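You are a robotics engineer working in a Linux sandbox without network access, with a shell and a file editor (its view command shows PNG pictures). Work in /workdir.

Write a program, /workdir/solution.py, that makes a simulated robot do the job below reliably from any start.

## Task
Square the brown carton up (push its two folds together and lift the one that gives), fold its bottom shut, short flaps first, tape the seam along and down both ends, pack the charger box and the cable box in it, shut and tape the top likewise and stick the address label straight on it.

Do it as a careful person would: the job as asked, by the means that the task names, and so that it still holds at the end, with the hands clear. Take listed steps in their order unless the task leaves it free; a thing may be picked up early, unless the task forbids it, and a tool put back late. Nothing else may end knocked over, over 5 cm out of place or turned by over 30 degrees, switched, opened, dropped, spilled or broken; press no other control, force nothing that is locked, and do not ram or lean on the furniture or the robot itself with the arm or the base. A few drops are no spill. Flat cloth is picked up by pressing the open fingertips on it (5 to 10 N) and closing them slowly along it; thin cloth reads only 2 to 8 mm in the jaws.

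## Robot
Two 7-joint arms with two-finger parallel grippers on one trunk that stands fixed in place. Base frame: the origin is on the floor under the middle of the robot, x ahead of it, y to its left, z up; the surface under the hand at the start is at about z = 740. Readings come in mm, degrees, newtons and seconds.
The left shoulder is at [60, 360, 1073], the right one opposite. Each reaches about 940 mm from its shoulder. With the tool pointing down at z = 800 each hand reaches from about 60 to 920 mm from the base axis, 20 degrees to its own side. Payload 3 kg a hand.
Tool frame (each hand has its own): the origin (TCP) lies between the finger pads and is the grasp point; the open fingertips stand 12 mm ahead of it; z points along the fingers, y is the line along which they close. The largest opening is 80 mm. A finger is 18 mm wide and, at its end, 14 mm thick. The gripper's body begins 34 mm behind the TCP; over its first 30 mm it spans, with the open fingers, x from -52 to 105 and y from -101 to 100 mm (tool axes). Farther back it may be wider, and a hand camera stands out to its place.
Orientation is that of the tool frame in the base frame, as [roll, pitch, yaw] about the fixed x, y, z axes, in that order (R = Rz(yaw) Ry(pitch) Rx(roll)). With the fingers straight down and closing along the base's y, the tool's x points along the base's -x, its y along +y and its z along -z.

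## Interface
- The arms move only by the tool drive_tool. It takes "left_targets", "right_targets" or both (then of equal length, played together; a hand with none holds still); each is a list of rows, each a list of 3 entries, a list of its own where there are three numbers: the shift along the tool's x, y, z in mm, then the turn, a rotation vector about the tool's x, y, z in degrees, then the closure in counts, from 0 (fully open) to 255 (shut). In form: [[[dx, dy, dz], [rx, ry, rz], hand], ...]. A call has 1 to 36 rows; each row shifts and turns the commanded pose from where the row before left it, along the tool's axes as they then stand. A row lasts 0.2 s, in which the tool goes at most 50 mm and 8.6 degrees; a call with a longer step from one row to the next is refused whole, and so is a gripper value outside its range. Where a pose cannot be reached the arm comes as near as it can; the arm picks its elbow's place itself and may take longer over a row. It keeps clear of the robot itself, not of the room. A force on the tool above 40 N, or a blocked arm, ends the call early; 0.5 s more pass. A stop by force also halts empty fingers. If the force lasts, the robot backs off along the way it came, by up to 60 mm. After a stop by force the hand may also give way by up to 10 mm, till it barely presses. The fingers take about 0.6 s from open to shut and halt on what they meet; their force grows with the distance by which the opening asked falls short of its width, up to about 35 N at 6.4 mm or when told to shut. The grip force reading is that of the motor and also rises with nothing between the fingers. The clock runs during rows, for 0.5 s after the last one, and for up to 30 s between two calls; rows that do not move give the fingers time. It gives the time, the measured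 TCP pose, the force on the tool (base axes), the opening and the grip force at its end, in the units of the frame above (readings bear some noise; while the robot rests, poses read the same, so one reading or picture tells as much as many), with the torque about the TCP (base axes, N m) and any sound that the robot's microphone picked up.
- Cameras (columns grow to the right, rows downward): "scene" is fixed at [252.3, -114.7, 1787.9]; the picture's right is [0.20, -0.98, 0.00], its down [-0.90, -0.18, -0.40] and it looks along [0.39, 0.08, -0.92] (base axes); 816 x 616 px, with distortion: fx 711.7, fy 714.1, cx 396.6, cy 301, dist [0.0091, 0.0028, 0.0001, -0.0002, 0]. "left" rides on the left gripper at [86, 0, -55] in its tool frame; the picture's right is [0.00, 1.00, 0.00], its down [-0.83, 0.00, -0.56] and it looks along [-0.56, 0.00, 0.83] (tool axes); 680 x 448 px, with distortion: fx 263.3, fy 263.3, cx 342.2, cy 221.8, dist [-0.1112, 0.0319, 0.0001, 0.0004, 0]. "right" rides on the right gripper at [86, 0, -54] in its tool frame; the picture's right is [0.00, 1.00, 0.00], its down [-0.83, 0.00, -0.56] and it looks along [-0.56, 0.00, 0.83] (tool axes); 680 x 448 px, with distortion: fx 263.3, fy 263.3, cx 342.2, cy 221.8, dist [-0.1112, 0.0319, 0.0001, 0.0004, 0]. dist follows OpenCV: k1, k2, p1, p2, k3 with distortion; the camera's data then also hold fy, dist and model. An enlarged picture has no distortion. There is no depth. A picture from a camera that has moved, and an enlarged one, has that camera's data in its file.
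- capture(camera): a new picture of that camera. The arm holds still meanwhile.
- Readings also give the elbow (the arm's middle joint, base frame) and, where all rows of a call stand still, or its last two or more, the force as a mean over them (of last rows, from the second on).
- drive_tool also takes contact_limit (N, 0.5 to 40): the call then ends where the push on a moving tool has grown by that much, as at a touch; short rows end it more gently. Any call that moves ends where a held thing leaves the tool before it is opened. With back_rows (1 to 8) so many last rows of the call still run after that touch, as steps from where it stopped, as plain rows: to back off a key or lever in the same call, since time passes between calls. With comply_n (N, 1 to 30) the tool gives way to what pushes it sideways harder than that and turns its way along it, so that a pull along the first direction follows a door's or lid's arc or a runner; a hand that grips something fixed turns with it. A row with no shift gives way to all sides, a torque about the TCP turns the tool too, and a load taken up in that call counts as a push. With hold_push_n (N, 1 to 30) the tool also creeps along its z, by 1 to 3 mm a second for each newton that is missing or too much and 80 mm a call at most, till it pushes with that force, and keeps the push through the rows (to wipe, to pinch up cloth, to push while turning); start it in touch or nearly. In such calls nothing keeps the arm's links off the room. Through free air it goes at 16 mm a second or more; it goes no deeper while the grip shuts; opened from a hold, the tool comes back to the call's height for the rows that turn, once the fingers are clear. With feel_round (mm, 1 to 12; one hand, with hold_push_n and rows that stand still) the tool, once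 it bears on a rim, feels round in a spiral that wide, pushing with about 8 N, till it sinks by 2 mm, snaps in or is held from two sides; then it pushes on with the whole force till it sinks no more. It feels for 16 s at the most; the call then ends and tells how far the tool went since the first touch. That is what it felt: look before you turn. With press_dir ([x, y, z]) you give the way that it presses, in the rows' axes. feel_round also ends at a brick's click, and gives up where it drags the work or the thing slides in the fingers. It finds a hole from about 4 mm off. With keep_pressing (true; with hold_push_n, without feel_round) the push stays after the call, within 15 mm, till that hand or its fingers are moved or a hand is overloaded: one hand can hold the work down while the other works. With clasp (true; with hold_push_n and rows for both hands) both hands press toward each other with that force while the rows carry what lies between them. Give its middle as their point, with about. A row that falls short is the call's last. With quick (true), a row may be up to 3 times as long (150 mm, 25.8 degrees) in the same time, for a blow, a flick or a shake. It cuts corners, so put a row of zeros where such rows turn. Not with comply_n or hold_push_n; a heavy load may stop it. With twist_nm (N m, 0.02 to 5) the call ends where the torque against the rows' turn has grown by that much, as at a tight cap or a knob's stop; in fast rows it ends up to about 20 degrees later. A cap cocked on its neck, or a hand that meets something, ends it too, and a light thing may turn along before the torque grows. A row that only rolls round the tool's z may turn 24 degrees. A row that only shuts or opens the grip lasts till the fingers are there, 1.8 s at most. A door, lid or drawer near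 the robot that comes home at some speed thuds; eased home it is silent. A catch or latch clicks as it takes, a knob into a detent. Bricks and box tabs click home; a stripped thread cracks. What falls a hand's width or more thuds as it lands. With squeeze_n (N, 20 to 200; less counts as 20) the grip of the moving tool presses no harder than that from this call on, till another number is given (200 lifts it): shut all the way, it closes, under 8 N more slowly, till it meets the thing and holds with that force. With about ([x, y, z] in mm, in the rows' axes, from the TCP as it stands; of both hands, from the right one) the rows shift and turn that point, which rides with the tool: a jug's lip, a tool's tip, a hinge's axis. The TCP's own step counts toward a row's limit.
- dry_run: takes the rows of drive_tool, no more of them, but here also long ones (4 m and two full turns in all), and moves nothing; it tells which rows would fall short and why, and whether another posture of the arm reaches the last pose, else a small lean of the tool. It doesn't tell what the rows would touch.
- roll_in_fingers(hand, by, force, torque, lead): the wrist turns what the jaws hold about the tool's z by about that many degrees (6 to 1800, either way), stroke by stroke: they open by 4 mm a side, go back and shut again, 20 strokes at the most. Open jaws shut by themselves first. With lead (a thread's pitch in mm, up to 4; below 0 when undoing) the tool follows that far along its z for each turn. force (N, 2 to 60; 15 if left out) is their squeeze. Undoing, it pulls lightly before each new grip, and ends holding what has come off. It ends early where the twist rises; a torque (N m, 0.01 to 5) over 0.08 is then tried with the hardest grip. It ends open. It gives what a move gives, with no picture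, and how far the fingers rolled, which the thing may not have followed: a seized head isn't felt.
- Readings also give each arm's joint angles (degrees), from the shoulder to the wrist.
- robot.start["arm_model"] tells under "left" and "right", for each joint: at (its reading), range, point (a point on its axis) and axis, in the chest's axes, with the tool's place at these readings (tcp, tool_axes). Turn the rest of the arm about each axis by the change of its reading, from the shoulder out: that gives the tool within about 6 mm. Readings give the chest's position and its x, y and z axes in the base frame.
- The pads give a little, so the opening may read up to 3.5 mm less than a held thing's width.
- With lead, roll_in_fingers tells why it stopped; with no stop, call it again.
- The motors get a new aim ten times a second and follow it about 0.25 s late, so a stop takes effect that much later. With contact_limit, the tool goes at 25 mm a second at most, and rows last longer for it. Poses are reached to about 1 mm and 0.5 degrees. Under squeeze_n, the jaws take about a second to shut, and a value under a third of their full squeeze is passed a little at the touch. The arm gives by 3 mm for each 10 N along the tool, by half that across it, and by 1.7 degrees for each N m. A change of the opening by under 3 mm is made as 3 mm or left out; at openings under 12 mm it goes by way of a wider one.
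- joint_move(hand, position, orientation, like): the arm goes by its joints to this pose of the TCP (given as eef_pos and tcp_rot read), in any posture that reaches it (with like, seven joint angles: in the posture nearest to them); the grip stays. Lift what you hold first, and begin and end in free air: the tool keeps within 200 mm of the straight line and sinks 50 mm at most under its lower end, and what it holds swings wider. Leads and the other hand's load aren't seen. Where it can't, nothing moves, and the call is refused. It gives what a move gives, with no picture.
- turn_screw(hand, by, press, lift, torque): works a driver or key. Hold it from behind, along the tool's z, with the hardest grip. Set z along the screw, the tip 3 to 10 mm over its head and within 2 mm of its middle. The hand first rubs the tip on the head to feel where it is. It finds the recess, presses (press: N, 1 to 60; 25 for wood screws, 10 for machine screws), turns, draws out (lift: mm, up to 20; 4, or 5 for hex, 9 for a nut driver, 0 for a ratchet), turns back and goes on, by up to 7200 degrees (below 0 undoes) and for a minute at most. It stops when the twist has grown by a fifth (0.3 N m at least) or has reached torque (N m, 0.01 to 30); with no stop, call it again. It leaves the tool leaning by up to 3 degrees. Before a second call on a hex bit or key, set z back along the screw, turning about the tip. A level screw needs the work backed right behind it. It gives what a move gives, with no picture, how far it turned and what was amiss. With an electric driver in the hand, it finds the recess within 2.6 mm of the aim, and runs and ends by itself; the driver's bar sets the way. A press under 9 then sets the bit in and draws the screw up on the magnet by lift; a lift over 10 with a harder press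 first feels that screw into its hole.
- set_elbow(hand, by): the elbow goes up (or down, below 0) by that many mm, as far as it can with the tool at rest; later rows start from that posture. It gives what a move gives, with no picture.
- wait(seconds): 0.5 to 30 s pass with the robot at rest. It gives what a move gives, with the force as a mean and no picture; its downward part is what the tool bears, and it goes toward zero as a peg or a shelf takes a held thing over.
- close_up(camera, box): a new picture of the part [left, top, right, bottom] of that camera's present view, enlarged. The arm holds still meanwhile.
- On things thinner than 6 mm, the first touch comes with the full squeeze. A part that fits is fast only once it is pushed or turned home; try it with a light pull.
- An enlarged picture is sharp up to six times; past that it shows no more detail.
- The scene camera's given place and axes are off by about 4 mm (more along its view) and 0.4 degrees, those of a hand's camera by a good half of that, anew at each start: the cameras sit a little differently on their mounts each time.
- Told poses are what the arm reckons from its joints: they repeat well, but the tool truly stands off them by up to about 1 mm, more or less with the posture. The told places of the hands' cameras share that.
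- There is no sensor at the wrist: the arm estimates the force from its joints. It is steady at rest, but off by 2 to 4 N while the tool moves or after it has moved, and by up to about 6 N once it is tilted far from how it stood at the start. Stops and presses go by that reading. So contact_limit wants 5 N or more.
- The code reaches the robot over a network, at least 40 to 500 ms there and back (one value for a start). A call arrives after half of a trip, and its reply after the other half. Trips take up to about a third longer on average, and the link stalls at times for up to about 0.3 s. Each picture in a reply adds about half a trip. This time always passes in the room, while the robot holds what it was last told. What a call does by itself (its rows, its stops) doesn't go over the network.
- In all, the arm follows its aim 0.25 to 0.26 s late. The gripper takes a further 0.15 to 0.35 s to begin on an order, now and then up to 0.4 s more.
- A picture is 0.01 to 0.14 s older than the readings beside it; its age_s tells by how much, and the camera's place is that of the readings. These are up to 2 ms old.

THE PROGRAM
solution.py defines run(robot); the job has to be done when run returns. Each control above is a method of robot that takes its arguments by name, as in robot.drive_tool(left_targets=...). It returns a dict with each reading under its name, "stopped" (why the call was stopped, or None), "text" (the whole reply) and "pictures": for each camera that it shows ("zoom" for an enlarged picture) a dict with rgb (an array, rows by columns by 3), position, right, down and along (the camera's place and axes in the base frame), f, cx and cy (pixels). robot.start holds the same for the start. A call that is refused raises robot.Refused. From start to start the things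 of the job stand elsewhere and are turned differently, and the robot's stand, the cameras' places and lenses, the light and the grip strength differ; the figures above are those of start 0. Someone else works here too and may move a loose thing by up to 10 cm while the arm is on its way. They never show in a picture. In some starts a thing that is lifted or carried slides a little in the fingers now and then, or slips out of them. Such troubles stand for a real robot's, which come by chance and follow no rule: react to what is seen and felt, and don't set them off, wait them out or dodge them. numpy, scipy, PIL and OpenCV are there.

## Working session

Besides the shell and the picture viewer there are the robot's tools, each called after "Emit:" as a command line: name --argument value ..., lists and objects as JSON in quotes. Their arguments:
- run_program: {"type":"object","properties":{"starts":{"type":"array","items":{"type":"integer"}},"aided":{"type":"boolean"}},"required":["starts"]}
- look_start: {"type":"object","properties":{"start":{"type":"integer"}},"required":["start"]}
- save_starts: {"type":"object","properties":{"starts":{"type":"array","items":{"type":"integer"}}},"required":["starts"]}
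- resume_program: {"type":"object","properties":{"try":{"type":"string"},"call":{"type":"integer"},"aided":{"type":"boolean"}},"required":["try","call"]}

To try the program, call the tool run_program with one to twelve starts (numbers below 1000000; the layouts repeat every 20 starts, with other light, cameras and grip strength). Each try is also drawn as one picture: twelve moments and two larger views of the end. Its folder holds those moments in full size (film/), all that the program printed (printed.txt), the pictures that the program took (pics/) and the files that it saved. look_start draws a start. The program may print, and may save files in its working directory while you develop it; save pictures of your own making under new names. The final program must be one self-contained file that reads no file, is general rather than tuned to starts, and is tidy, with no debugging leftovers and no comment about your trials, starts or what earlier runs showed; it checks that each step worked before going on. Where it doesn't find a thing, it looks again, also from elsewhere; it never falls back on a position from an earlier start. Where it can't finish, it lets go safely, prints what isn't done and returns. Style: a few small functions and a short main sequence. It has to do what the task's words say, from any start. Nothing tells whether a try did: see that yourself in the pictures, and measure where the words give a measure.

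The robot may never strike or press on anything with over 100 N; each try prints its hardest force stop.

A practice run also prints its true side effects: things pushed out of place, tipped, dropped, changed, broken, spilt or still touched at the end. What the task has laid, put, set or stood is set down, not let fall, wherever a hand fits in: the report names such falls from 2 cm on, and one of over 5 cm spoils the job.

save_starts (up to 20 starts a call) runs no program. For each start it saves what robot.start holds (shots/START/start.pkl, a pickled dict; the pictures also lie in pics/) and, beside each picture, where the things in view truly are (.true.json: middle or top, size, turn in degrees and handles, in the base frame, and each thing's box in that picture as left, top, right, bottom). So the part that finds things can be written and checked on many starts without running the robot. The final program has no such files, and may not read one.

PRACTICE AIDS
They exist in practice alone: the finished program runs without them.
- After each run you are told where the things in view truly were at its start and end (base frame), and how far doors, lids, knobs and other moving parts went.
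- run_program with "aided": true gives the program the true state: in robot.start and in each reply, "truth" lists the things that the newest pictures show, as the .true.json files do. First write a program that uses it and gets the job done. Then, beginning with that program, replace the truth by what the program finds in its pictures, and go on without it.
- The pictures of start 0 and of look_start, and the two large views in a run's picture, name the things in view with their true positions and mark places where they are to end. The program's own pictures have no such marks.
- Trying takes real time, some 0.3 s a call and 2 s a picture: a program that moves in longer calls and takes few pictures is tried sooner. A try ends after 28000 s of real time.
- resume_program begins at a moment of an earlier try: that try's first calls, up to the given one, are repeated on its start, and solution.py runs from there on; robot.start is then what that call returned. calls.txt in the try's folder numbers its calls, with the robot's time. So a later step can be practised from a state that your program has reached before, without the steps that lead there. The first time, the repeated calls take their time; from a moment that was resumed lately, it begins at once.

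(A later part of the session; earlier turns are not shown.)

```bash
cd /workdir/dev; sed -n 1,345p p/3_steps.py
```

```text
# ---------------------------------------------------------------- the two small boxes

def pick_box(arms, hand, name, box, offset, pitch, depth):
    """Takes a box `depth` under its top and `offset` along it, and lifts it. The camera is on its u side."""
    _, width, height = box_size(name, box)
    grasp = tool_pose(box.at(offset, 0, height - depth), box.u * sin(pitch) - Z * cos(pitch), box.u)
    arms.fly(gap=min(80, width + 24), **{hand: shifted(grasp, 100 * Z)})
    if arms.lower(hand, grasp, 50) > 2:
        raise Hitch(f'the fingers do not get round the {name} box')
    confirm(arms, [hand], name, box)
    arms.jaws(hand, 0)
    arms.put_back[hand] = lambda: set_box_down(arms, hand, grasp)
    if abs(arms.opening(hand) - width) > 6:
        raise Hitch(f'the {name} box is not in the jaws')
    arms.move(step=25, **{hand: shifted(grasp, 90 * Z)})
    return grasp


def set_box_down(arms, hand, pose, above=90.0):
    arms.fly(**{hand: shifted(pose, above * Z)})
    if arms.lower(hand, pose, 30) > 25:
        raise Hitch('something is in the way of the box')
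    arms.jaws(hand, arms.opening(hand) + 17)
    arms.move(step=30, **{hand: shifted(pose, above * Z)})


def lay_box_flat(arms, hand, name, box, spot):
    """Takes a box that stands on end, stands it aslant and lets it pivot in the jaws till it lies at the spot."""
    thickness, _, length = box_size(name, box)
    pick_box(arms, hand, name, box.facing(180), 0, -30, 16)
    edge = spot.at(length / 2)
    first, *path = [tool_pose(edge + spin(spot.v, -angle) @ (thickness / 2 * spot.u + (length - 16) * Z), -Z, spot.u)
                    for angle in range(30, 91, 4)]
    arms.fly(**{hand: shifted(first, 80 * Z)})
    arms.lower(hand, first)
    arms.move(rest=1, **{hand: path})
    arms.jaws(hand, 80)
    arms.move(step=30, **{hand: shifted(path[-1], 110 * Z)})


def grasp_room(box, offset, label):
    """How far the hand's body and camera would stay from the label feeder at this grasp."""
    points = [box.at(offset + side, across) for side in (-19, 19) for across in (-101, -60, 60, 101)]
    points += [box.at(offset + 107), box.at(offset - 52)]
    local = np.array([[(p - label.at(14)) @ label.u, (p - label.at(14)) @ label.v] for p in points])
    return (np.abs(local) - [72, 60]).max(axis=1).min()


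def park_box(arms, seen):
    """Moves a box that is still in the way to the left, to the spot that the other one leaves free."""
    choices = [(name, other, spot) for name, other in itertools.permutations(BOXES) for spot in PARKING
               if not any(seen[name].facing(180).is_at(place, 15, 15) for place in PARKING)]
    if not choices:
        return
    name, _, spot = max(choices, key=lambda choice: seen[choice[1]].distance(choice[2]))
    hand = 'left' if reach('left', seen[name].at()) < 780 else 'right'
    if hand == 'right':
        arms.fly(left=(HOME['left'] + 260 * Y, DOWN))
    box = seen[name] = locate(arms, hand, name, seen[name])
    grasps = [(box.turned(flip), offset) for flip in (0, 180) for offset in (0, -15, 15, -30, 30)]
    box, offset = max(grasps, key=lambda grasp: min(grasp_room(*grasp, seen['label']), 25)
                      - abs(grasp[1]) / 10 - 12 * grasp[0].u[0])
    if box.shape == ON_END:
        lay_box_flat(arms, hand, name, box, spot)
    else:
        grasp = pick_box(arms, hand, name, box, offset, 0, 6)
        set_box_down(arms, hand, tool_pose(spot.at(offset, 0, grasp[0][2] - TABLE), -Z, spot.u))
    arms.home('right')
    seen[name] = locate(arms, 'left', name, spot)
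    if not seen[name].facing(180).is_at(spot, 15, 15):
        raise Hitch(f'the {name} box is not where it was set down')
    arms.home('left')


def pack_box(arms, seen, name, on=None):
    """Lays a box crosswise in the carton, on its floor or on the other box.

    The hand's body stays above the rim, so a box that has to go deeper is held by one
    end, slanting, and is let go when its other end is down.
    """
    floor = TOP_UP - SHORT_HINGE + CARD / 2 + (box_size(on, seen[on])[2] if on else 0)
    carton = seen['carton'] = locate(arms, 'left', 'open', seen['carton'], TOP_UP)
    if snap(arms, 'left').has_inside(name, seen[name], carton, floor):
        return
    box = seen[name] = locate(arms, 'left', name, seen[name]).facing(180)
    if box.shape == ON_END:
        spot = max(PARKING, key=seen['cable'].distance) if name == 'charger' else min(PARKING, key=box.distance)
        lay_box_flat(arms, 'left', name, box, spot)
        box = seen[name] = locate(arms, 'left', name, spot).facing(180)
    length, _, height = box_size(name, box)
    level = max(floor + height + 2, TOP_UP + SHORT_HINGE - 33)
    lever = length / 2 + 22 if on else length - 10
    slant = next(a for a in range(60) if lever * sin(a) + (height + 2) * cos(a) >= level - floor - 0.01)
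    grasp = pick_box(arms, 'left', name, box, length / 2 - lever, slant + 6, -1)
    arms.move(left=shifted(grasp, 240 * Z))
    set_box_down(arms, 'left', tool_pose(carton.at(0, -10, level), carton.v * sin(6) - Z * cos(6), carton.v), 200)
    if not snap(arms, 'left').has_inside(name, box, carton, floor):
        raise Hitch(f'the {name} box is not in the carton')


# ---------------------------------------------------------------- squaring and turning the carton

def bear_down(arms, hand, force, free=0.0):
    """Lowers a hand in small steps till it presses with about that force, and tells by how much."""
    depth = 0.0
    while arms.lift(hand) - free < force - 3:
        step = min(4, 0.28 * (force + free - arms.lift(hand)))
        depth += step
        if depth > 28:
            raise Hitch('there is nothing to press on')
        arms.move(rest=2, **{hand: shifted(arms.aim[hand], -step * Z)})
    return depth


def close_in(arms, pairs, kind, carton, middle=0.0):
    """Brings both hands up to the carton by feel, and looks whether it is still there."""
    arms.both(pairs, step=10, contact_limit=12)
    confirm(arms, HANDS, kind, carton, middle)


def slide_path(place, goal, point, camera):
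    """The poses of a hand that holds a thing from above, shifts it to the goal and turns it there.

    The hand's camera points `camera` degrees off the thing's long way, or the opposite way.
    """
    turn = np.clip(wrap(goal.yaw - place.yaw), -90, 90)
    halfway = place.yaw + turn / 2
    camera = 255 + wrap(halfway + camera - 255, 180) - halfway
    places = [place] + [Place(goal.x, goal.y, place.yaw + part) for part in np.linspace(0, turn, 2 + int(abs(turn) / 8))]
    return [tool_pose(spot.at(*point), -Z, heading(spot.yaw + camera)) for spot in places]


def drag(arms, carton, goal, top=7.0, camera=90):
    """Slides the carton over the table under the right hand's open fingertips."""
    start, *path = slide_path(carton, goal, (0, 0, top + 12), camera)
    arms.fly(right=shifted(start, 110 * Z), gap=80)
    arms.move(right=shifted(start, 45 * Z), step=30, rest=1)
    free = arms.lift('right')
    arms.move(right=[shifted(start, height * Z) for height in (25, 12, 5, 0)], rest=1)
    depth = bear_down(arms, 'right', 14, free)
    arms.move(right=[shifted(pose, -depth * Z) for pose in path], step=15, turn=4, rest=1)
    arms.move(right=shifted(path[-1], 110 * Z))


def bring(arms, seen, name, kind, goal, slide):
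    """Slides the flat carton or the tape gun till it lies at the goal."""
    for _ in range(7):
        place = seen[name] = locate(arms, 'right', kind, seen[name])
        if place.is_at(goal, 15, 6) and place.shape != ON_EDGE:
            return place
        slide(arms, place, goal)
        seen[name] = goal
    raise Hitch(f'the {name} does not follow the fingers')


def check_cameras(arms, seen):
    flat = bring(arms, seen, 'carton', 'flat', FLAT_STATION, drag)
    arms.home('right')
    calibrate(arms, 'left', flat)
    arms.home('left')
    calibrate(arms, 'right', flat)


def square_up(arms, seen):
    """Pushes the two folds together and lifts the right one, far past square, so that it stays."""
    tube = seen['carton'].shape and locate(arms, 'right', 'tube', seen['carton'])
    if not tube or tube.shape[0] < 10:
        seen['carton'] = seen['carton'].shaped()
        flat = bring(arms, seen, 'carton', 'flat', FLAT_STATION, drag)
        tube = Place(*flat.at(-70)[:2], flat.yaw, 2)
    seen['carton'] = tube
    u, edge, first = tube.u, (-9, 0, 12), tube.shape[0]

    def opened(angle, off=0.0, up=0.0):
        """The right hand follows its fold; the left leans back from the rising wall and then gives way."""
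        tilt = np.interp(angle, [25, 45], [2, 30])
        push = np.interp(angle, [8, 25, 45, 78, 100, 112], [11, 3, 4, 2, -38, -170]) - off
        rise = np.interp(angle, [20, 35, 82, 95, 112], [1.6, 3, 3, 40, 100]) + 18 * sin(tilt)
        left = tool_pose(tube.at(push - HALF_LENGTH, 0, rise + up), u * sin(tilt) - Z * cos(tilt), -u, edge)
        push = np.interp(angle, [8, 25, 45, 65, 80, 100, 125], [11, 6, 4, 3.5, 5, 5, 2]) - off
        return left, shifted(on_fold(angle, push), up * Z)

    def on_fold(angle, push):
        hinge = tube.at(HALF_LENGTH, 0, CARD + np.interp(angle, [2, 12], [0.8, 0]))
        return tool_pose(hinge + (2 * HALF_WIDTH - push) * (u * cos(angle) + Z * sin(angle)), -Z, u, edge)

    left, right = opened(first, 23, 120)
    arms.fly(left=left, right=right, gap=50)
    close_in(arms, [opened(first, 23)], 'tube', tube)
    arms.both([opened(first)], step=3, rest=1)
    angles = np.interp(np.arange(1, 41), [0, 8, 16, 24, 32, 40], [2, 16, 45, 80, 110, 133])
    for part in np.split(angles, [24]):
        arms.both([opened(max(angle, first)) for angle in part])
    arms.robot.wait(seconds=8)
    arms.move(right=[on_fold(angle, np.interp(angle, [90, 120], [-4, 0])) for angle in np.linspace(130, 78, 14)])
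    arms.both([(shifted(arms.aim['left'], 160 * Z), shifted(arms.aim['right'], 70 * u + 110 * Z))])
    arms.home('left')
    tube = seen['carton'] = locate(arms, 'right', 'tube', tube)
    if abs(tube.shape[0] - 90) > 15:
        raise Hitch('the carton does not stay square')


def tip_over(arms, seen, after, start, end, axis, half, outline, rolls, leans, skew=0.0):
    """Clasps the carton between the fingertips of both hands and turns it about `axis`, to stand at `after`.

    The clasp goes from `start` to above `end`. `outline` holds the carton's corners as seen
    from the clasp; `rolls` and `leans` are the hands' first and last roll and lean.
    """
    def clasp(point, part, gap):
        turn = spin(axis, part * (rolls[1] - rolls[0]))
        lean = np.interp(part, [0, 1], leans)
        turn = turn @ spin(np.cross(axis, Z), skew)
        camera = turn @ spin(axis, rolls[0]) @ Z
        return [tool_pose(point + side * axis * (half + gap + 9 * abs(sin(lean))),
                          -side * turn @ axis * cos(lean) - camera * sin(lean), camera, (0, 0, 12))
                for side in (1, -1)]

    def carried(part, lift):
        point = start + (end - start) * part
        point[2] = TABLE + lift - min((spin(axis, part * (rolls[1] - rolls[0])) @ c)[2] for c in outline)
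        return point

    left, right = clasp(start + 130 * Z, 0, 60)
    arms.fly(left=left, right=right, gap=50)
    close_in(arms, [clasp(start, 0, 40), clasp(start, 0, 12)], 'tube' if seen['carton'].shape else 'shut',
             seen['carton'], BOTTOM_UP)
    arms.both([clasp(start, 0, -6)], step=4, rest=1)
    turning = [clasp(carried(part, 8), part, -6) for part in np.linspace(0, 1, 1 + (rolls[1] - rolls[0]) // 5)]
    arms.both(turning[:-7])
    seen['carton'] = after  # from here on it would land that way up
    arms.both(turning[-7:])
    arms.both([clasp(carried(1, -1), 1, -6)], step=4, rest=1)
    arms.both([clasp(carried(1, -1), 1, 12)], step=6)
    arms.both([clasp(carried(1, 50), 1, 30), clasp(carried(1, 170), 1, 80)])
    arms.home()


def stand_bottom_up(arms, seen):
    if len(seen['carton'].shape) == 1:
        tube = seen['carton'] = locate(arms, 'right', 'tube', seen['carton'])
        skew = 90 - tube.shape[0]
        grip = tube.at(97 * sin(skew) / cos(skew), -15, 100)
        outline = [tube.v * (along + 15) + Z * (up - 100) for along in (-122, 122) for up in (0, 143)]
        middle = FLAP_STATION.at() + CLEAR_OF_FEEDER
        middle += tube.u * ((grip - middle) @ tube.u)
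        tip_over(arms, seen, Place(*middle[:2], tube.yaw + 180, 0, 0), grip, middle + 28 * tube.v,
                 -tube.u, HALF_LENGTH + CARD, outline, (-30, 60), (15, 5), skew)
    seen['carton'] = locate(arms, 'left', 'open', seen['carton'], BOTTOM_UP)


def turn_over(arms, seen):
    if not seen['carton'].shape:
        carton = slide_carton(arms, seen, BOTTOM_UP, TAPE_STATION)
        outline = [carton.u * along + Z * (up - 105) for along in (-103, 103) for up in (0, BOTTOM_UP + TOP_UP)]
        middle = carton.at() + CLEAR_OF_FEEDER
        tip_over(arms, seen, Place(*middle[:2], carton.yaw, 0, 0), carton.at(up=105), middle,
                 carton.v, HALF_WIDTH + CARD, outline, (-180, 0), (-15, 15))
    seen['carton'] = locate(arms, 'left', 'open', seen['carton'], TOP_UP)


# ---------------------------------------------------------------- flaps

def on_flap(hinge, out, angle, radius, off=0.0):
    """A point `off` outside a flap's inner face; the flap's angle is 0 upright and 90 shut."""
    return hinge + radius * (Z * cos(angle) - out * sin(angle)) + off * (out * cos(angle) + Z * sin(angle))


def fingertip(point, out, tilt, edge):
    """The pose of a hand that leans outward by `tilt`, with an edge of its fingertips on `point`."""
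    return tool_pose(point, -out * sin(tilt) - Z * cos(tilt), out * cos(tilt) - Z * sin(tilt), (edge, 0, 12))


def hinges(carton, middle, long):
    """For the left hand and the right: the middle of its flap's hinge, and the way out from there."""
    out, half, up = (carton.v, HALF_WIDTH, LONG_HINGE) if long else (carton.u, HALF_LENGTH, SHORT_HINGE)
    return [(carton.at(up=middle + up) + side * half * out, side * out) for side in (1, -1)]


def spread_flaps(arms, seen, middle, long):
    """Bends two opposite flaps outward, so that they stay out of the way."""
    carton = seen['carton'] = locate(arms, 'left', 'open', seen['carton'], middle)
    far = -95 if long else -60

    def pair(angle, radius, tilt, off):
        return [fingertip(on_flap(hinge, out, angle, radius, off), out, tilt, 9)
                for hinge, out in hinges(carton, middle, long)]

    left, right = pair(0, 150, 35, 40)
    arms.fly(left=left, right=right, gap=0)
    close_in(arms, [pair(0, 100, 35, -15), pair(0, 50, 35, -22)], 'open', carton, middle)
    arms.both([pair(angle, 50, np.interp(angle, [-90, -20], [5, 35]), np.interp(angle, [-30, 0], [0, -15]))
               for angle in np.linspace(0, far, 9)[1:]] + [pair(far + 35, 60, 5, -5), pair(-30, 170, 5, 0)])
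    arms.home()
    expected = carton.shaped(far / 2, 0) if long else carton.shaped(carton.shape[0], far / 2)
    carton = seen['carton'] = locate(arms, 'left', 'open', expected, middle)
    if carton.shape[0 if long else 1] > far / 4:
        raise Hitch('the flaps do not stay open')


def fold_short_flaps(arms, seen, middle):
    """Folds the short flaps in, far past shut, so that they stay shut."""
    carton = seen['carton'] = locate(arms, 'left', 'open', seen['carton'], middle)
    first = min(carton.shape[1], 0) - 12

    def pair(angle, lift=0.0):
        def point(hinge, out):
            if angle < 0:
                return on_flap(hinge, out, angle, FLAP, CARD) - 20 * Z
            return on_flap(hinge, out, angle, np.interp(angle, [80, 100], [50, 32]), CARD)
        return [fingertip(point(hinge, out) + lift * Z, out, np.interp(angle, [90, 140], [10, 0]),
                          np.interp(angle, [75, 85], [-9, 9])) for hinge, out in hinges(carton, middle, False)]

    left, right = pair(first, 90)
    arms.fly(left=left, right=right, gap=0)
    close_in(arms, [pair(first)], 'open', carton, middle)
    arms.both([pair(angle) for angle in np.r_[np.arange(first + 9, 165, 9.3), 168]], rest=13)
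    arms.both([pair(150), pair(120), pair(90, 5), pair(30, 90)])
    arms.home()
    seen['carton'] = locate(arms, 'left', 'open', carton.shaped(carton.shape[0], 90), middle)
    if seen['carton'].shape[1] < 30:
        raise Hitch('the short flaps do not stay shut')


def swing(arms, seen, middle, goal):
    """Pinches a spread long flap with the right hand and slides the carton round to `goal`."""
    carton = seen['carton'] = locate(arms, 'left', 'open', seen['carton'], middle)
    arms.home('left')
    hinge, out = hinges(carton, middle, True)[1]
    point = on_flap(hinge, out, carton.shape[0], 54, CARD / 2)
    up = on_flap(0, out, carton.shape[0], 1)
    grasp = tool_pose(point, -up, -carton.u)
    arms.fly(right=tool_pose(point + 120 * Z, -Z, -carton.u), gap=50)
    arms.move(right=[shifted(grasp, 30 * up + 8 * Z), grasp], step=10, contact_limit=12)
    confirm(arms, ['right'], 'open', carton, middle)
    arms.jaws('right', 0)
    if not 1 < arms.opening('right') < 7:
        raise Hitch('the flap is not in the jaws')
    turn = wrap(goal.yaw - carton.yaw)
    arms.move(rest=1, right=[(carton.at(up=1) + (goal.at() - carton.at()) * part
                              + spin(Z, turn * part) @ (point - carton.at()), spin(Z, turn * part) @ grasp[1])
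                             for part in np.linspace(0, 1, 14)[1:]])
    arms.jaws('right', 50)
    point, axes = arms.aim['right']
```

```bash
cd /workdir/dev; sed -n 345,700p p/3_steps.py; cat p/4_main.py
```

```text
    point, axes = arms.aim['right']
    arms.move(right=(point - 30 * axes[:, 2] + 8 * Z, axes))
    arms.fly(right=tool_pose(point + 120 * Z, -Z, axes[:, 0]))
    arms.home('right')
    seen['carton'] = locate(arms, 'left', 'open', Place(goal.x, goal.y, goal.yaw, *carton.shape), middle)
    if not seen['carton'].is_at(goal, 22, 8):
        raise Hitch('the carton did not follow the hand')


def on_top(carton, middle, along, across, up, side=1):
    """The pose of a fingertip on the shut flaps, the hand leaning far out to its side."""
    return fingertip(carton.at(along, across, middle + TOP_UP + up), side * carton.v, 55, 9)


def fold_long_flaps(arms, seen, middle):
    """Shuts the long flaps and leaves the left hand pressing on the seam."""
    carton = seen['carton']
    first = min(carton.shape[0], 20) - 12

    def pair(angle, gap=0.0, lift=0.0):
        poses = []
        for (hinge, out), last in zip(hinges(carton, middle, True), (48, 34)):
            hinge = hinge + HOLD * carton.u
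            point = (on_flap(hinge, out, angle, FLAP, CARD) - 20 * Z if angle < 0 else
                     on_flap(hinge, out, angle, np.interp(angle, [0, 40, 90], [51, 49, last]), CARD))
            poses.append(fingertip(point + gap * out + lift * Z, out, np.interp(angle, [0, 80], [0, 55]),
                                   np.interp(angle, [40, 65], [-9, 9])))
        return poses

    left, right = pair(first, 15, 100)
    arms.fly(left=left, right=right, gap=0)
    close_in(arms, [pair(first, 15)], 'open', carton, middle)
    seen['carton'] = carton.shaped(50, 90)
    arms.both([pair(angle) for angle in np.linspace(first, 92, 16)])
    arms.move(left=[on_top(carton, middle, HOLD, across, up) for across, up in ((22, 2), (-6, 2), (-6, -7))],
              right=on_top(carton, middle, HOLD, -36, -3, -1), step=8, rest=1)
    arms.move(right=[on_top(carton, middle, HOLD, -50, 20, -1), on_top(carton, middle, HOLD, -140, 130, -1)])
    bear_down(arms, 'left', 21)
    arms.home('right')


def hold_beside_seam(arms, seen, middle):
    """Leaves the left hand pressing on a carton that is taped in part: on the tape itself it would slip."""
    carton = seen['carton']
    arms.fly(left=on_top(carton, middle, HOLD, 55, 90), gap=0)
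    arms.move(left=[on_top(carton, middle, HOLD, 38, up) for up in (20, 6)], step=10, contact_limit=12)
    arms.move(left=on_top(carton, middle, HOLD, 38, -5), rest=1)
    bear_down(arms, 'left', 21)


# ---------------------------------------------------------------- tape

def gun_grasp(gun, up=0.0):
    return tool_pose(gun.at(*GUN_GRIP) + up * Z, -Z, -gun.u)


def gun_rising(angle):
    """The hand's pose as the gun stands up on its nose: held level, it would sag in the jaws."""
    nose, turn = GUN_STATION.at(*GUN_NOSE), spin(heading(GUN_STATION.yaw + 25), angle)
    point, axes = gun_grasp(GUN_STATION, 2)
    return nose + turn @ (point - nose), turn @ axes


def grip_gun(arms, gun, grasp, squeeze, width=22):
    arms.fly(right=shifted(grasp, 150 * Z), gap=min(width + 48, 80))
    if arms.lower('right', grasp, 60) > 2:
        raise Hitch('the fingers do not get round the tape gun')
    if gun.shape != ON_EDGE:
        confirm(arms, ['right'], 'gun', gun)
    arms.jaws('right', 0, squeeze_n=squeeze)
    arms.put_back['right'] = lambda: None
    if abs(arms.opening('right') - width) > 4 + width / 20:
        arms.jaws('right', 80)
        raise Hitch('the tape gun is not in the jaws')


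def take_gun(arms, seen):
    """Grips the lying gun. Where it lay is kept as its "gun rest" for as long as it is away from there."""
    gun = seen['gun'] = locate(arms, 'right', 'gun', seen['gun'])
    if gun.tipped():
        raise Hitch('the tape gun does not lie the right way up')
    grip_gun(arms, gun, gun_grasp(gun), 30)
    if handle_angle(arms) < -30:
        arms.jaws('right', 70)
        raise Hitch('the end of the handle is not under the camera')
    seen.setdefault('gun rest', gun)
    arms.put_back['right'] = lambda: lower_gun(arms, seen)
    return gun


def raise_gun(arms, seen):
    """Takes the gun, stands it up and tells how far it has sagged in the jaws, in degrees."""
    gun = take_gun(arms, seen)
    level = handle_angle(arms)
    arms.move(right=[gun_grasp(gun, 2), gun_grasp(GUN_STATION, 2)], step=20, turn=5)
    seen['gun'] = GUN_STATION
    arms.move(right=[gun_rising(angle) for angle in range(5, 71, 5)] + [shifted(gun_rising(70), 35 * Z)], step=25)
    return handle_angle(arms) - level


def lower_gun(arms, seen):
    arms.move(right=shifted(gun_rising(70), 45 * Z), step=35, turn=6)
    arms.move(right=[shifted(gun_rising(70), 25 * Z), shifted(gun_rising(66), 8 * Z)]
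              + [gun_rising(angle) for angle in range(60, -1, -5)], step=25)
    return_gun(arms, seen)


def return_gun(arms, seen):
    """Slides the held gun back to where it lay."""
    rest = seen['gun rest']
    arms.move(right=[gun_grasp(rest, 2), gun_grasp(rest)], step=20, turn=5)
    arms.jaws('right', 70)
    arms.move(right=gun_grasp(rest, 150))
    confirm(arms, ['right'], 'gun', rest)
    seen['gun'] = seen.pop('gun rest')
    arms.home('right')


def slide_gun(arms, gun, goal):
    """Slides the gun by its handle, or by its roll where it stands on edge or the handle is too far off."""
    if gun.shape == ON_EDGE:
        return tip_gun(arms, gun, goal)
    if gun.at(-90)[0] > 690:
        return drag(arms, Place(*gun.at(38)[:2], 0), goal, 56, 0)
    start, *path = slide_path(gun, goal, (-90, GUN_GRIP[1] * (-1 if gun.tipped() else 1), GUN_GRIP[2]), 0)
    grip_gun(arms, gun, start, 30)
    arms.move(right=[shifted(pose, 2 * Z) for pose in path], step=20, turn=5)
    arms.jaws('right', 70)
    arms.move(right=shifted(path[-1], 150 * Z))


def tip_gun(arms, gun, goal):
    """Takes a gun that stands on edge by its roll, slides it to the goal and tips it on to its side."""
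    grasp = tool_pose(gun.at(-15, 0, 95), -Z, gun.facing(180).u)
    grip_gun(arms, gun, grasp, 30, 53)
    point, axes = shifted(grasp, goal.at() - gun.at() + 25 * gun.v)
    edge = goal.at()
    arms.move(right=[shifted(grasp, 2 * Z), (point + 2 * Z, axes)], step=20)
    arms.move(right=[(edge + spin(gun.u, angle) @ (point - edge), spin(gun.u, angle) @ axes)
                     for angle in range(0, 56, 5)])
    arms.jaws('right', 80)
    point, axes = arms.aim['right']
    arms.move(right=[(point - 35 * axes[:, 2], axes), (point - 50 * axes[:, 2] + 120 * Z, axes)], step=15)
    arms.home('right')


def flip_gun(arms, gun):
    """Lifts the upside-down gun lightly by the end of its handle, so that it swings nose down, and lays it over."""
    length = 278.0
    nose = gun.at(length - 128, -GUN_GRIP[1], 0)

    def swung(angle, pull, lean, way):
        """The hand's pose when the gun stands on its nose at that angle, with the camera toward the nose or away."""
        point = nose + gun.u * (pull - length * cos(angle)) + Z * (length * sin(angle) + GUN_GRIP[2] * cos(angle))
        return tool_pose(point, gun.u * sin(lean) - Z * cos(lean), way * gun.u)

    grip_gun(arms, gun, swung(0, 0, 0, 1), 20)
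    arms.move(right=[swung(angle, -angle / 2, 0, 1) for angle in range(5, 76, 5)], step=25)
    arms.move(right=shifted(swung(90, -100, 0, 1), 30 * Z), step=20)
    arms.fly(right=shifted(swung(90, -60, 0, -1), 30 * Z))
    arms.move(right=shifted(swung(90, -60, 50, -1), 30 * Z), turn=5)
    arms.move(right=[swung(angle, np.interp(angle, [0, 60, 85], [-30, 10, -10]), angle * 50 / 85, -1)
                     for angle in range(85, -1, -5)], step=20, rest=1)
    arms.jaws('right', 70)
    arms.move(right=shifted(arms.aim['right'], 150 * Z))


def recover_gun(arms, seen, middle):
    """Gets a gun that has slipped out of the hand back to where it lay, the right way up."""
    gun = look(arms, 'right', 'gun', Place(620, -280, 0), farther=200)
    if not gun or gun.distance(seen['carton']) < 290:
        slide_carton(arms, seen, middle, SIDING)
        arms.home('left')
    seen['gun'] = gun or GUN_STATION
    gun = bring(arms, seen, 'gun', 'gun', GUN_STATION, slide_gun)
    if gun.tipped():
        flip_gun(arms, gun)
    take_gun(arms, seen)
    return_gun(arms, seen)


def slide_carton(arms, seen, middle, goal):
    """Moves the carton to the goal, by an open flap or by its shut or half shut ones."""
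    for _ in range(4):
        kind = 'open' if seen['carton'].shape else 'shut'
        carton = seen['carton'] = locate(arms, 'left', kind, seen['carton'], middle)
        if carton.is_at(goal, 27, 10):
            return carton
        if carton.gapes():
            swing(arms, seen, middle, goal)
            continue
        arms.home('left')
        drag(arms, carton, goal, middle + TOP_UP, 0)
        arms.home('right')
        seen['carton'] = goal.shaped(*carton.shape)
    raise Hitch('the carton does not follow the fingers')


def roller_pose(carton, top, along, down, face, tilt, gap=0.0, wind=0.0):
    """The hand's pose that sets the gun's roller `gap` off the carton.

    `face` is the angle of the surface's normal: 0 on the far wall, 90 on top, 180 on the
    near wall. `tilt` is the angle from the way of travel along the top up to the gun's handle.
    Turning the hand on by `wind` pries the jaws apart, which presses the roller on like a spring.
    """
    normal = carton.u * cos(face) + Z * sin(face)
    roller = carton.at(along, 0, top - down) + normal * (ROLLER_RADIUS + gap)
    point, axes = tool_pose(roller, carton.v, Z * sin(tilt) - carton.u * cos(tilt), ROLLER)
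    return point, spin(carton.v, wind) @ axes


def lay_tape(arms, carton, middle, sag):
    """Rolls one strip up the far wall, along the seam and down the near wall, and cuts it."""
    top, end = middle + TOP_UP - 0.5, HALF_LENGTH + CARD
    far, upright, near, wind, low = 114, 92, 33, 11, top - 45
    track = Place(*carton.at(0, ROLLER[0] * sin(sag))[:2], carton.yaw)
    slid = 0.0  # how far the gun has slid out of the jaws

    def roll(*spots, step=10, aside=itertools.repeat(0)):
        poses = [roller_pose(track, top, *spot) for spot in spots]
        arms.move(right=[shifted(pose, slid * pose[1][:, 0] - off * track.v) for pose, off in zip(poses, aside)],
                  step=step, turn=6, rest=2)

    def hold(*spots):
        arms.move(left=[shifted(arms.aim['left'], 22 * Z)] + [on_top(carton, middle, *spot) for spot in spots],
                  step=15, rest=1)
        bear_down(arms, 'left', 23)

    arms.heard = ''
    roll((30, low, 0, 40), (30, low, 0, far), (end, 48, 0, far, 22), (end, 48, 0, far, 22),
         step=40, aside=(330, 300, 140, 0))
    more = np.interp(arms.reply['right_grip_force'], [21, 29], [7, 1])  # weak jaws are a softer spring
    roll((end, 48, 0, far, -2), (end, 48, 0, far, -2, wind + more), (end, 14, 0, far, -2, wind + more), step=6)
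    if 'rip' not in arms.heard:
        raise Hitch('the tape does not stick')
    roll((end, 14, 0, far, 0), (end, 10, 0, far, 8), (end, 0, 45, 108, 17), (end - 15, 0, 90, upright, 21))
    free = arms.lift('right')
    roll((end - 15, 0, 90, upright, 12), step=4)
    gap = 12 - bear_down(arms, 'right', 13, free)
    slid = max(arms.pose('right')[0][2] - roller_pose(track, top, 0, 0, 90, upright, 1)[0][2], 0)
    roll((HOLD + 103, 0, 90, upright, gap - slid))
    hold((HOLD, 50, 15), (-10, 52, 12), (-10, 52, -7))
    roll((8 - end, 0, 90, upright, gap - slid))
    roll(*[(8 - end, 0, 90, tilt, gap - slid + 2) for tilt in np.linspace(upright, near, 11)])
    hold((40, -4, 12), (40, -4, -7))
    roll((-end, 0, 100, near, 8), (-end, 0, 135, near, 16), (-end, 28, 180, near, 15))
    roll((-end, 28, 180, near, -2), (-end, 28, 180, near, -2, -wind), (-end, 57, 180, near, -2, -wind), step=6)
    roll((-end, 57, 180, 55, -2, -wind), (-end, 57, 180, 55, 0))
    roll((-end, 57, 180, 55, 20), (-end, 15, 180, 82, 26), (30, low, 0, 70), step=40, aside=(0, 125, 300))
    arms.move(left=[on_top(carton, middle, 40, -4, 25), on_top(carton, middle, 40, 160, 150)])


def shut_and_tape(arms, seen, middle):
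    """Shuts the long flaps and tapes them while the left hand holds them down, then looks at the tape."""
    if 'gun rest' in seen:
        recover_gun(arms, seen, middle)
    carton = slide_carton(arms, seen, middle, TAPE_STATION)
    gaps = 20 if carton.gapes() else tape_gaps(arms, carton, middle)
    if gaps:
        (fold_long_flaps if gaps > 6 else hold_beside_seam)(arms, seen, middle)
        seen['carton'] = carton.shaped(50, 90)
        sag = raise_gun(arms, seen)
        if abs(sag) > 9:
            raise Hitch('the tape gun has slipped in the jaws')
        bear_down(arms, 'left', 21)
        lay_tape(arms, carton, middle, max(sag, 0))
        lower_gun(arms, seen)
        carton = locate(arms, 'left', 'shut', carton.shaped(), middle)
        if tape_gaps(arms, carton, middle):
            raise Hitch('the tape does not cover the seam and both ends')
    seen['carton'] = carton.shaped()
    arms.home('left')


# ---------------------------------------------------------------- label

def pick_label(arms, seen):
    """Pinches the end that stands out from the feeder, bending it up about its crease."""
    label = seen['label'] = locate(arms, 'left', 'label', seen['label'])
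    fingers = label.u * cos(50) - Z * sin(50)
    crease = label.at(LABEL_TAB - LABEL_LENGTH / 2, 0, FEEDER_HEIGHT + 1)
    grasp = tool_pose(crease - 32 * fingers, fingers, label.v)
    back = shifted(grasp, -25 * label.u)
    arms.fly(left=shifted(back, 130 * Z), gap=80)
    arms.move(left=shifted(back, 30 * Z))
    arms.move(left=[back, grasp], step=10, contact_limit=12)
    confirm(arms, ['left'], 'label', label)
    arms.jaws('left', 0)
    arms.move(left=[shifted(grasp, 25 * Z - 15 * label.u), shifted(grasp, 170 * Z - 50 * label.u)], step=15)


def stick_label(arms, seen):
    """Lays the label along the seam and presses it down; the right hand pins it while the left comes off its glue."""
    carton, top = slide_carton(arms, seen, TOP_UP, LABEL_STATION), 2 * TOP_UP
    arms.home('left')
    arms.fly(right=on_top(carton, TOP_UP, 70, -70, 90, -1), gap=0)
    arms.move(right=[on_top(carton, TOP_UP, 70, -55, up, -1) for up in (15, 5)], step=10, contact_limit=12)
    arms.move(right=on_top(carton, TOP_UP, 70, -55, -4, -1))
    arms.fly(left=view_pose('left', carton.at(0, 150, top), 400))
    confirm(arms, HANDS, 'shut', carton, TOP_UP)
    pick_label(arms, seen)

    def lay(along, up, slope):
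        fingers = carton.u * cos(slope) - Z * sin(slope)
        return tool_pose(carton.at(along - LABEL_LENGTH / 2, ASIDE, top + up) - 32 * fingers, fingers, carton.v)

    arms.fly(left=lay(66, 130, 42), step=30)
    arms.move(left=lay(66, 70, 42), step=20, rest=2)
    arms.move(left=[lay(64, 55, 44), lay(48, 30, 55), lay(38, 0, 62)], step=5, rest=2)
    arms.move(right=[on_top(carton, TOP_UP, *spot, -1) for spot in ((70, -55, 9), (48, 0, 9), (48, 0, -5))],
              step=12, rest=1)
    arms.jaws('left', 14)
    arms.move(left=[lay(14, 3, 62), lay(0, 3, 62)], step=4)
    arms.move(left=lay(0, 60, 62))
    arms.move(right=[on_top(carton, TOP_UP, *spot, -1) for spot in ((48, 0, 9), (48, -40, 25), (70, -170, 150))])

    def press(along, up):
        return tool_pose(carton.at(along, ASIDE, top + up), -Z, -carton.u, (0, 0, 12))

    arms.fly(left=press(45, 40), gap=36)
    arms.move(left=[press(along, up) for along in (45, 22, 0, -22, -45) for up in (10, 1, -3.5, -3.5, 10)], step=12)
    arms.move(left=press(-45, 150))
    arms.home('right')


def check_label(arms, seen):
    carton = seen['carton'] = locate(arms, 'left', 'shut', seen['carton'], TOP_UP)
    label = locate(arms, 'left', 'label', carton, 2 * TOP_UP - FEEDER_HEIGHT)
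    arms.home('left')
    if label.distance(carton) > 45 or abs(wrap(label.yaw - carton.yaw, 180)) > 8:
        raise Hitch('the label does not lie straight on the carton')


# ---------------------------------------------------------------- the job

def attempt(arms, step, *details):
    """Does a step and tells whether it worked; after a hitch the hands draw back and it starts over."""
    for _ in range(6):
        try:
            step(arms, *details)
            return True
        except (Hitch, arms.robot.Refused) as hitch:
            print(f'{step.__name__}: {hitch}')
            arms.withdraw()
    return False


JOB = [
    ('finding the things', survey),
    ('moving one box out of the way', park_box),
    ('moving the other box out of the way', park_box),
    ('setting up the cameras', check_cameras),
    ('squaring the carton', square_up),
    ('standing it bottom up', stand_bottom_up),
    ('opening the long bottom flaps', spread_flaps, BOTTOM_UP, True),
    ('folding the short bottom flaps', fold_short_flaps, BOTTOM_UP),
    ('turning it for the tape', swing, BOTTOM_UP, TAPE_STATION),
    ('shutting and taping the bottom', shut_and_tape, BOTTOM_UP),
    ('turning the carton over', turn_over),
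    ('opening the long top flaps', spread_flaps, TOP_UP, True),
    ('turning it for packing', swing, TOP_UP, FLAP_STATION),
    ('opening the short top flaps', spread_flaps, TOP_UP, False),
    ('packing the charger box', pack_box, 'charger'),
    ('packing the cable box', pack_box, 'cable', 'charger'),
    ('folding the short top flaps', fold_short_flaps, TOP_UP),
    ('turning it for the tape again', swing, TOP_UP, TAPE_STATION),
    ('shutting and taping the top', shut_and_tape, TOP_UP),
    ('sticking the label on', stick_label),
    ('checking the label', check_label)]


def run(robot):
    arms, seen = Arms(robot), {}
    for number, (_, step, *details) in enumerate(JOB):
        if not attempt(arms, step, seen, *details):
            print('Not done: ' + ', '.join(name for name, *_ in JOB[number:]) + '.')
            return
    print('The carton is packed, taped and labelled.')
```

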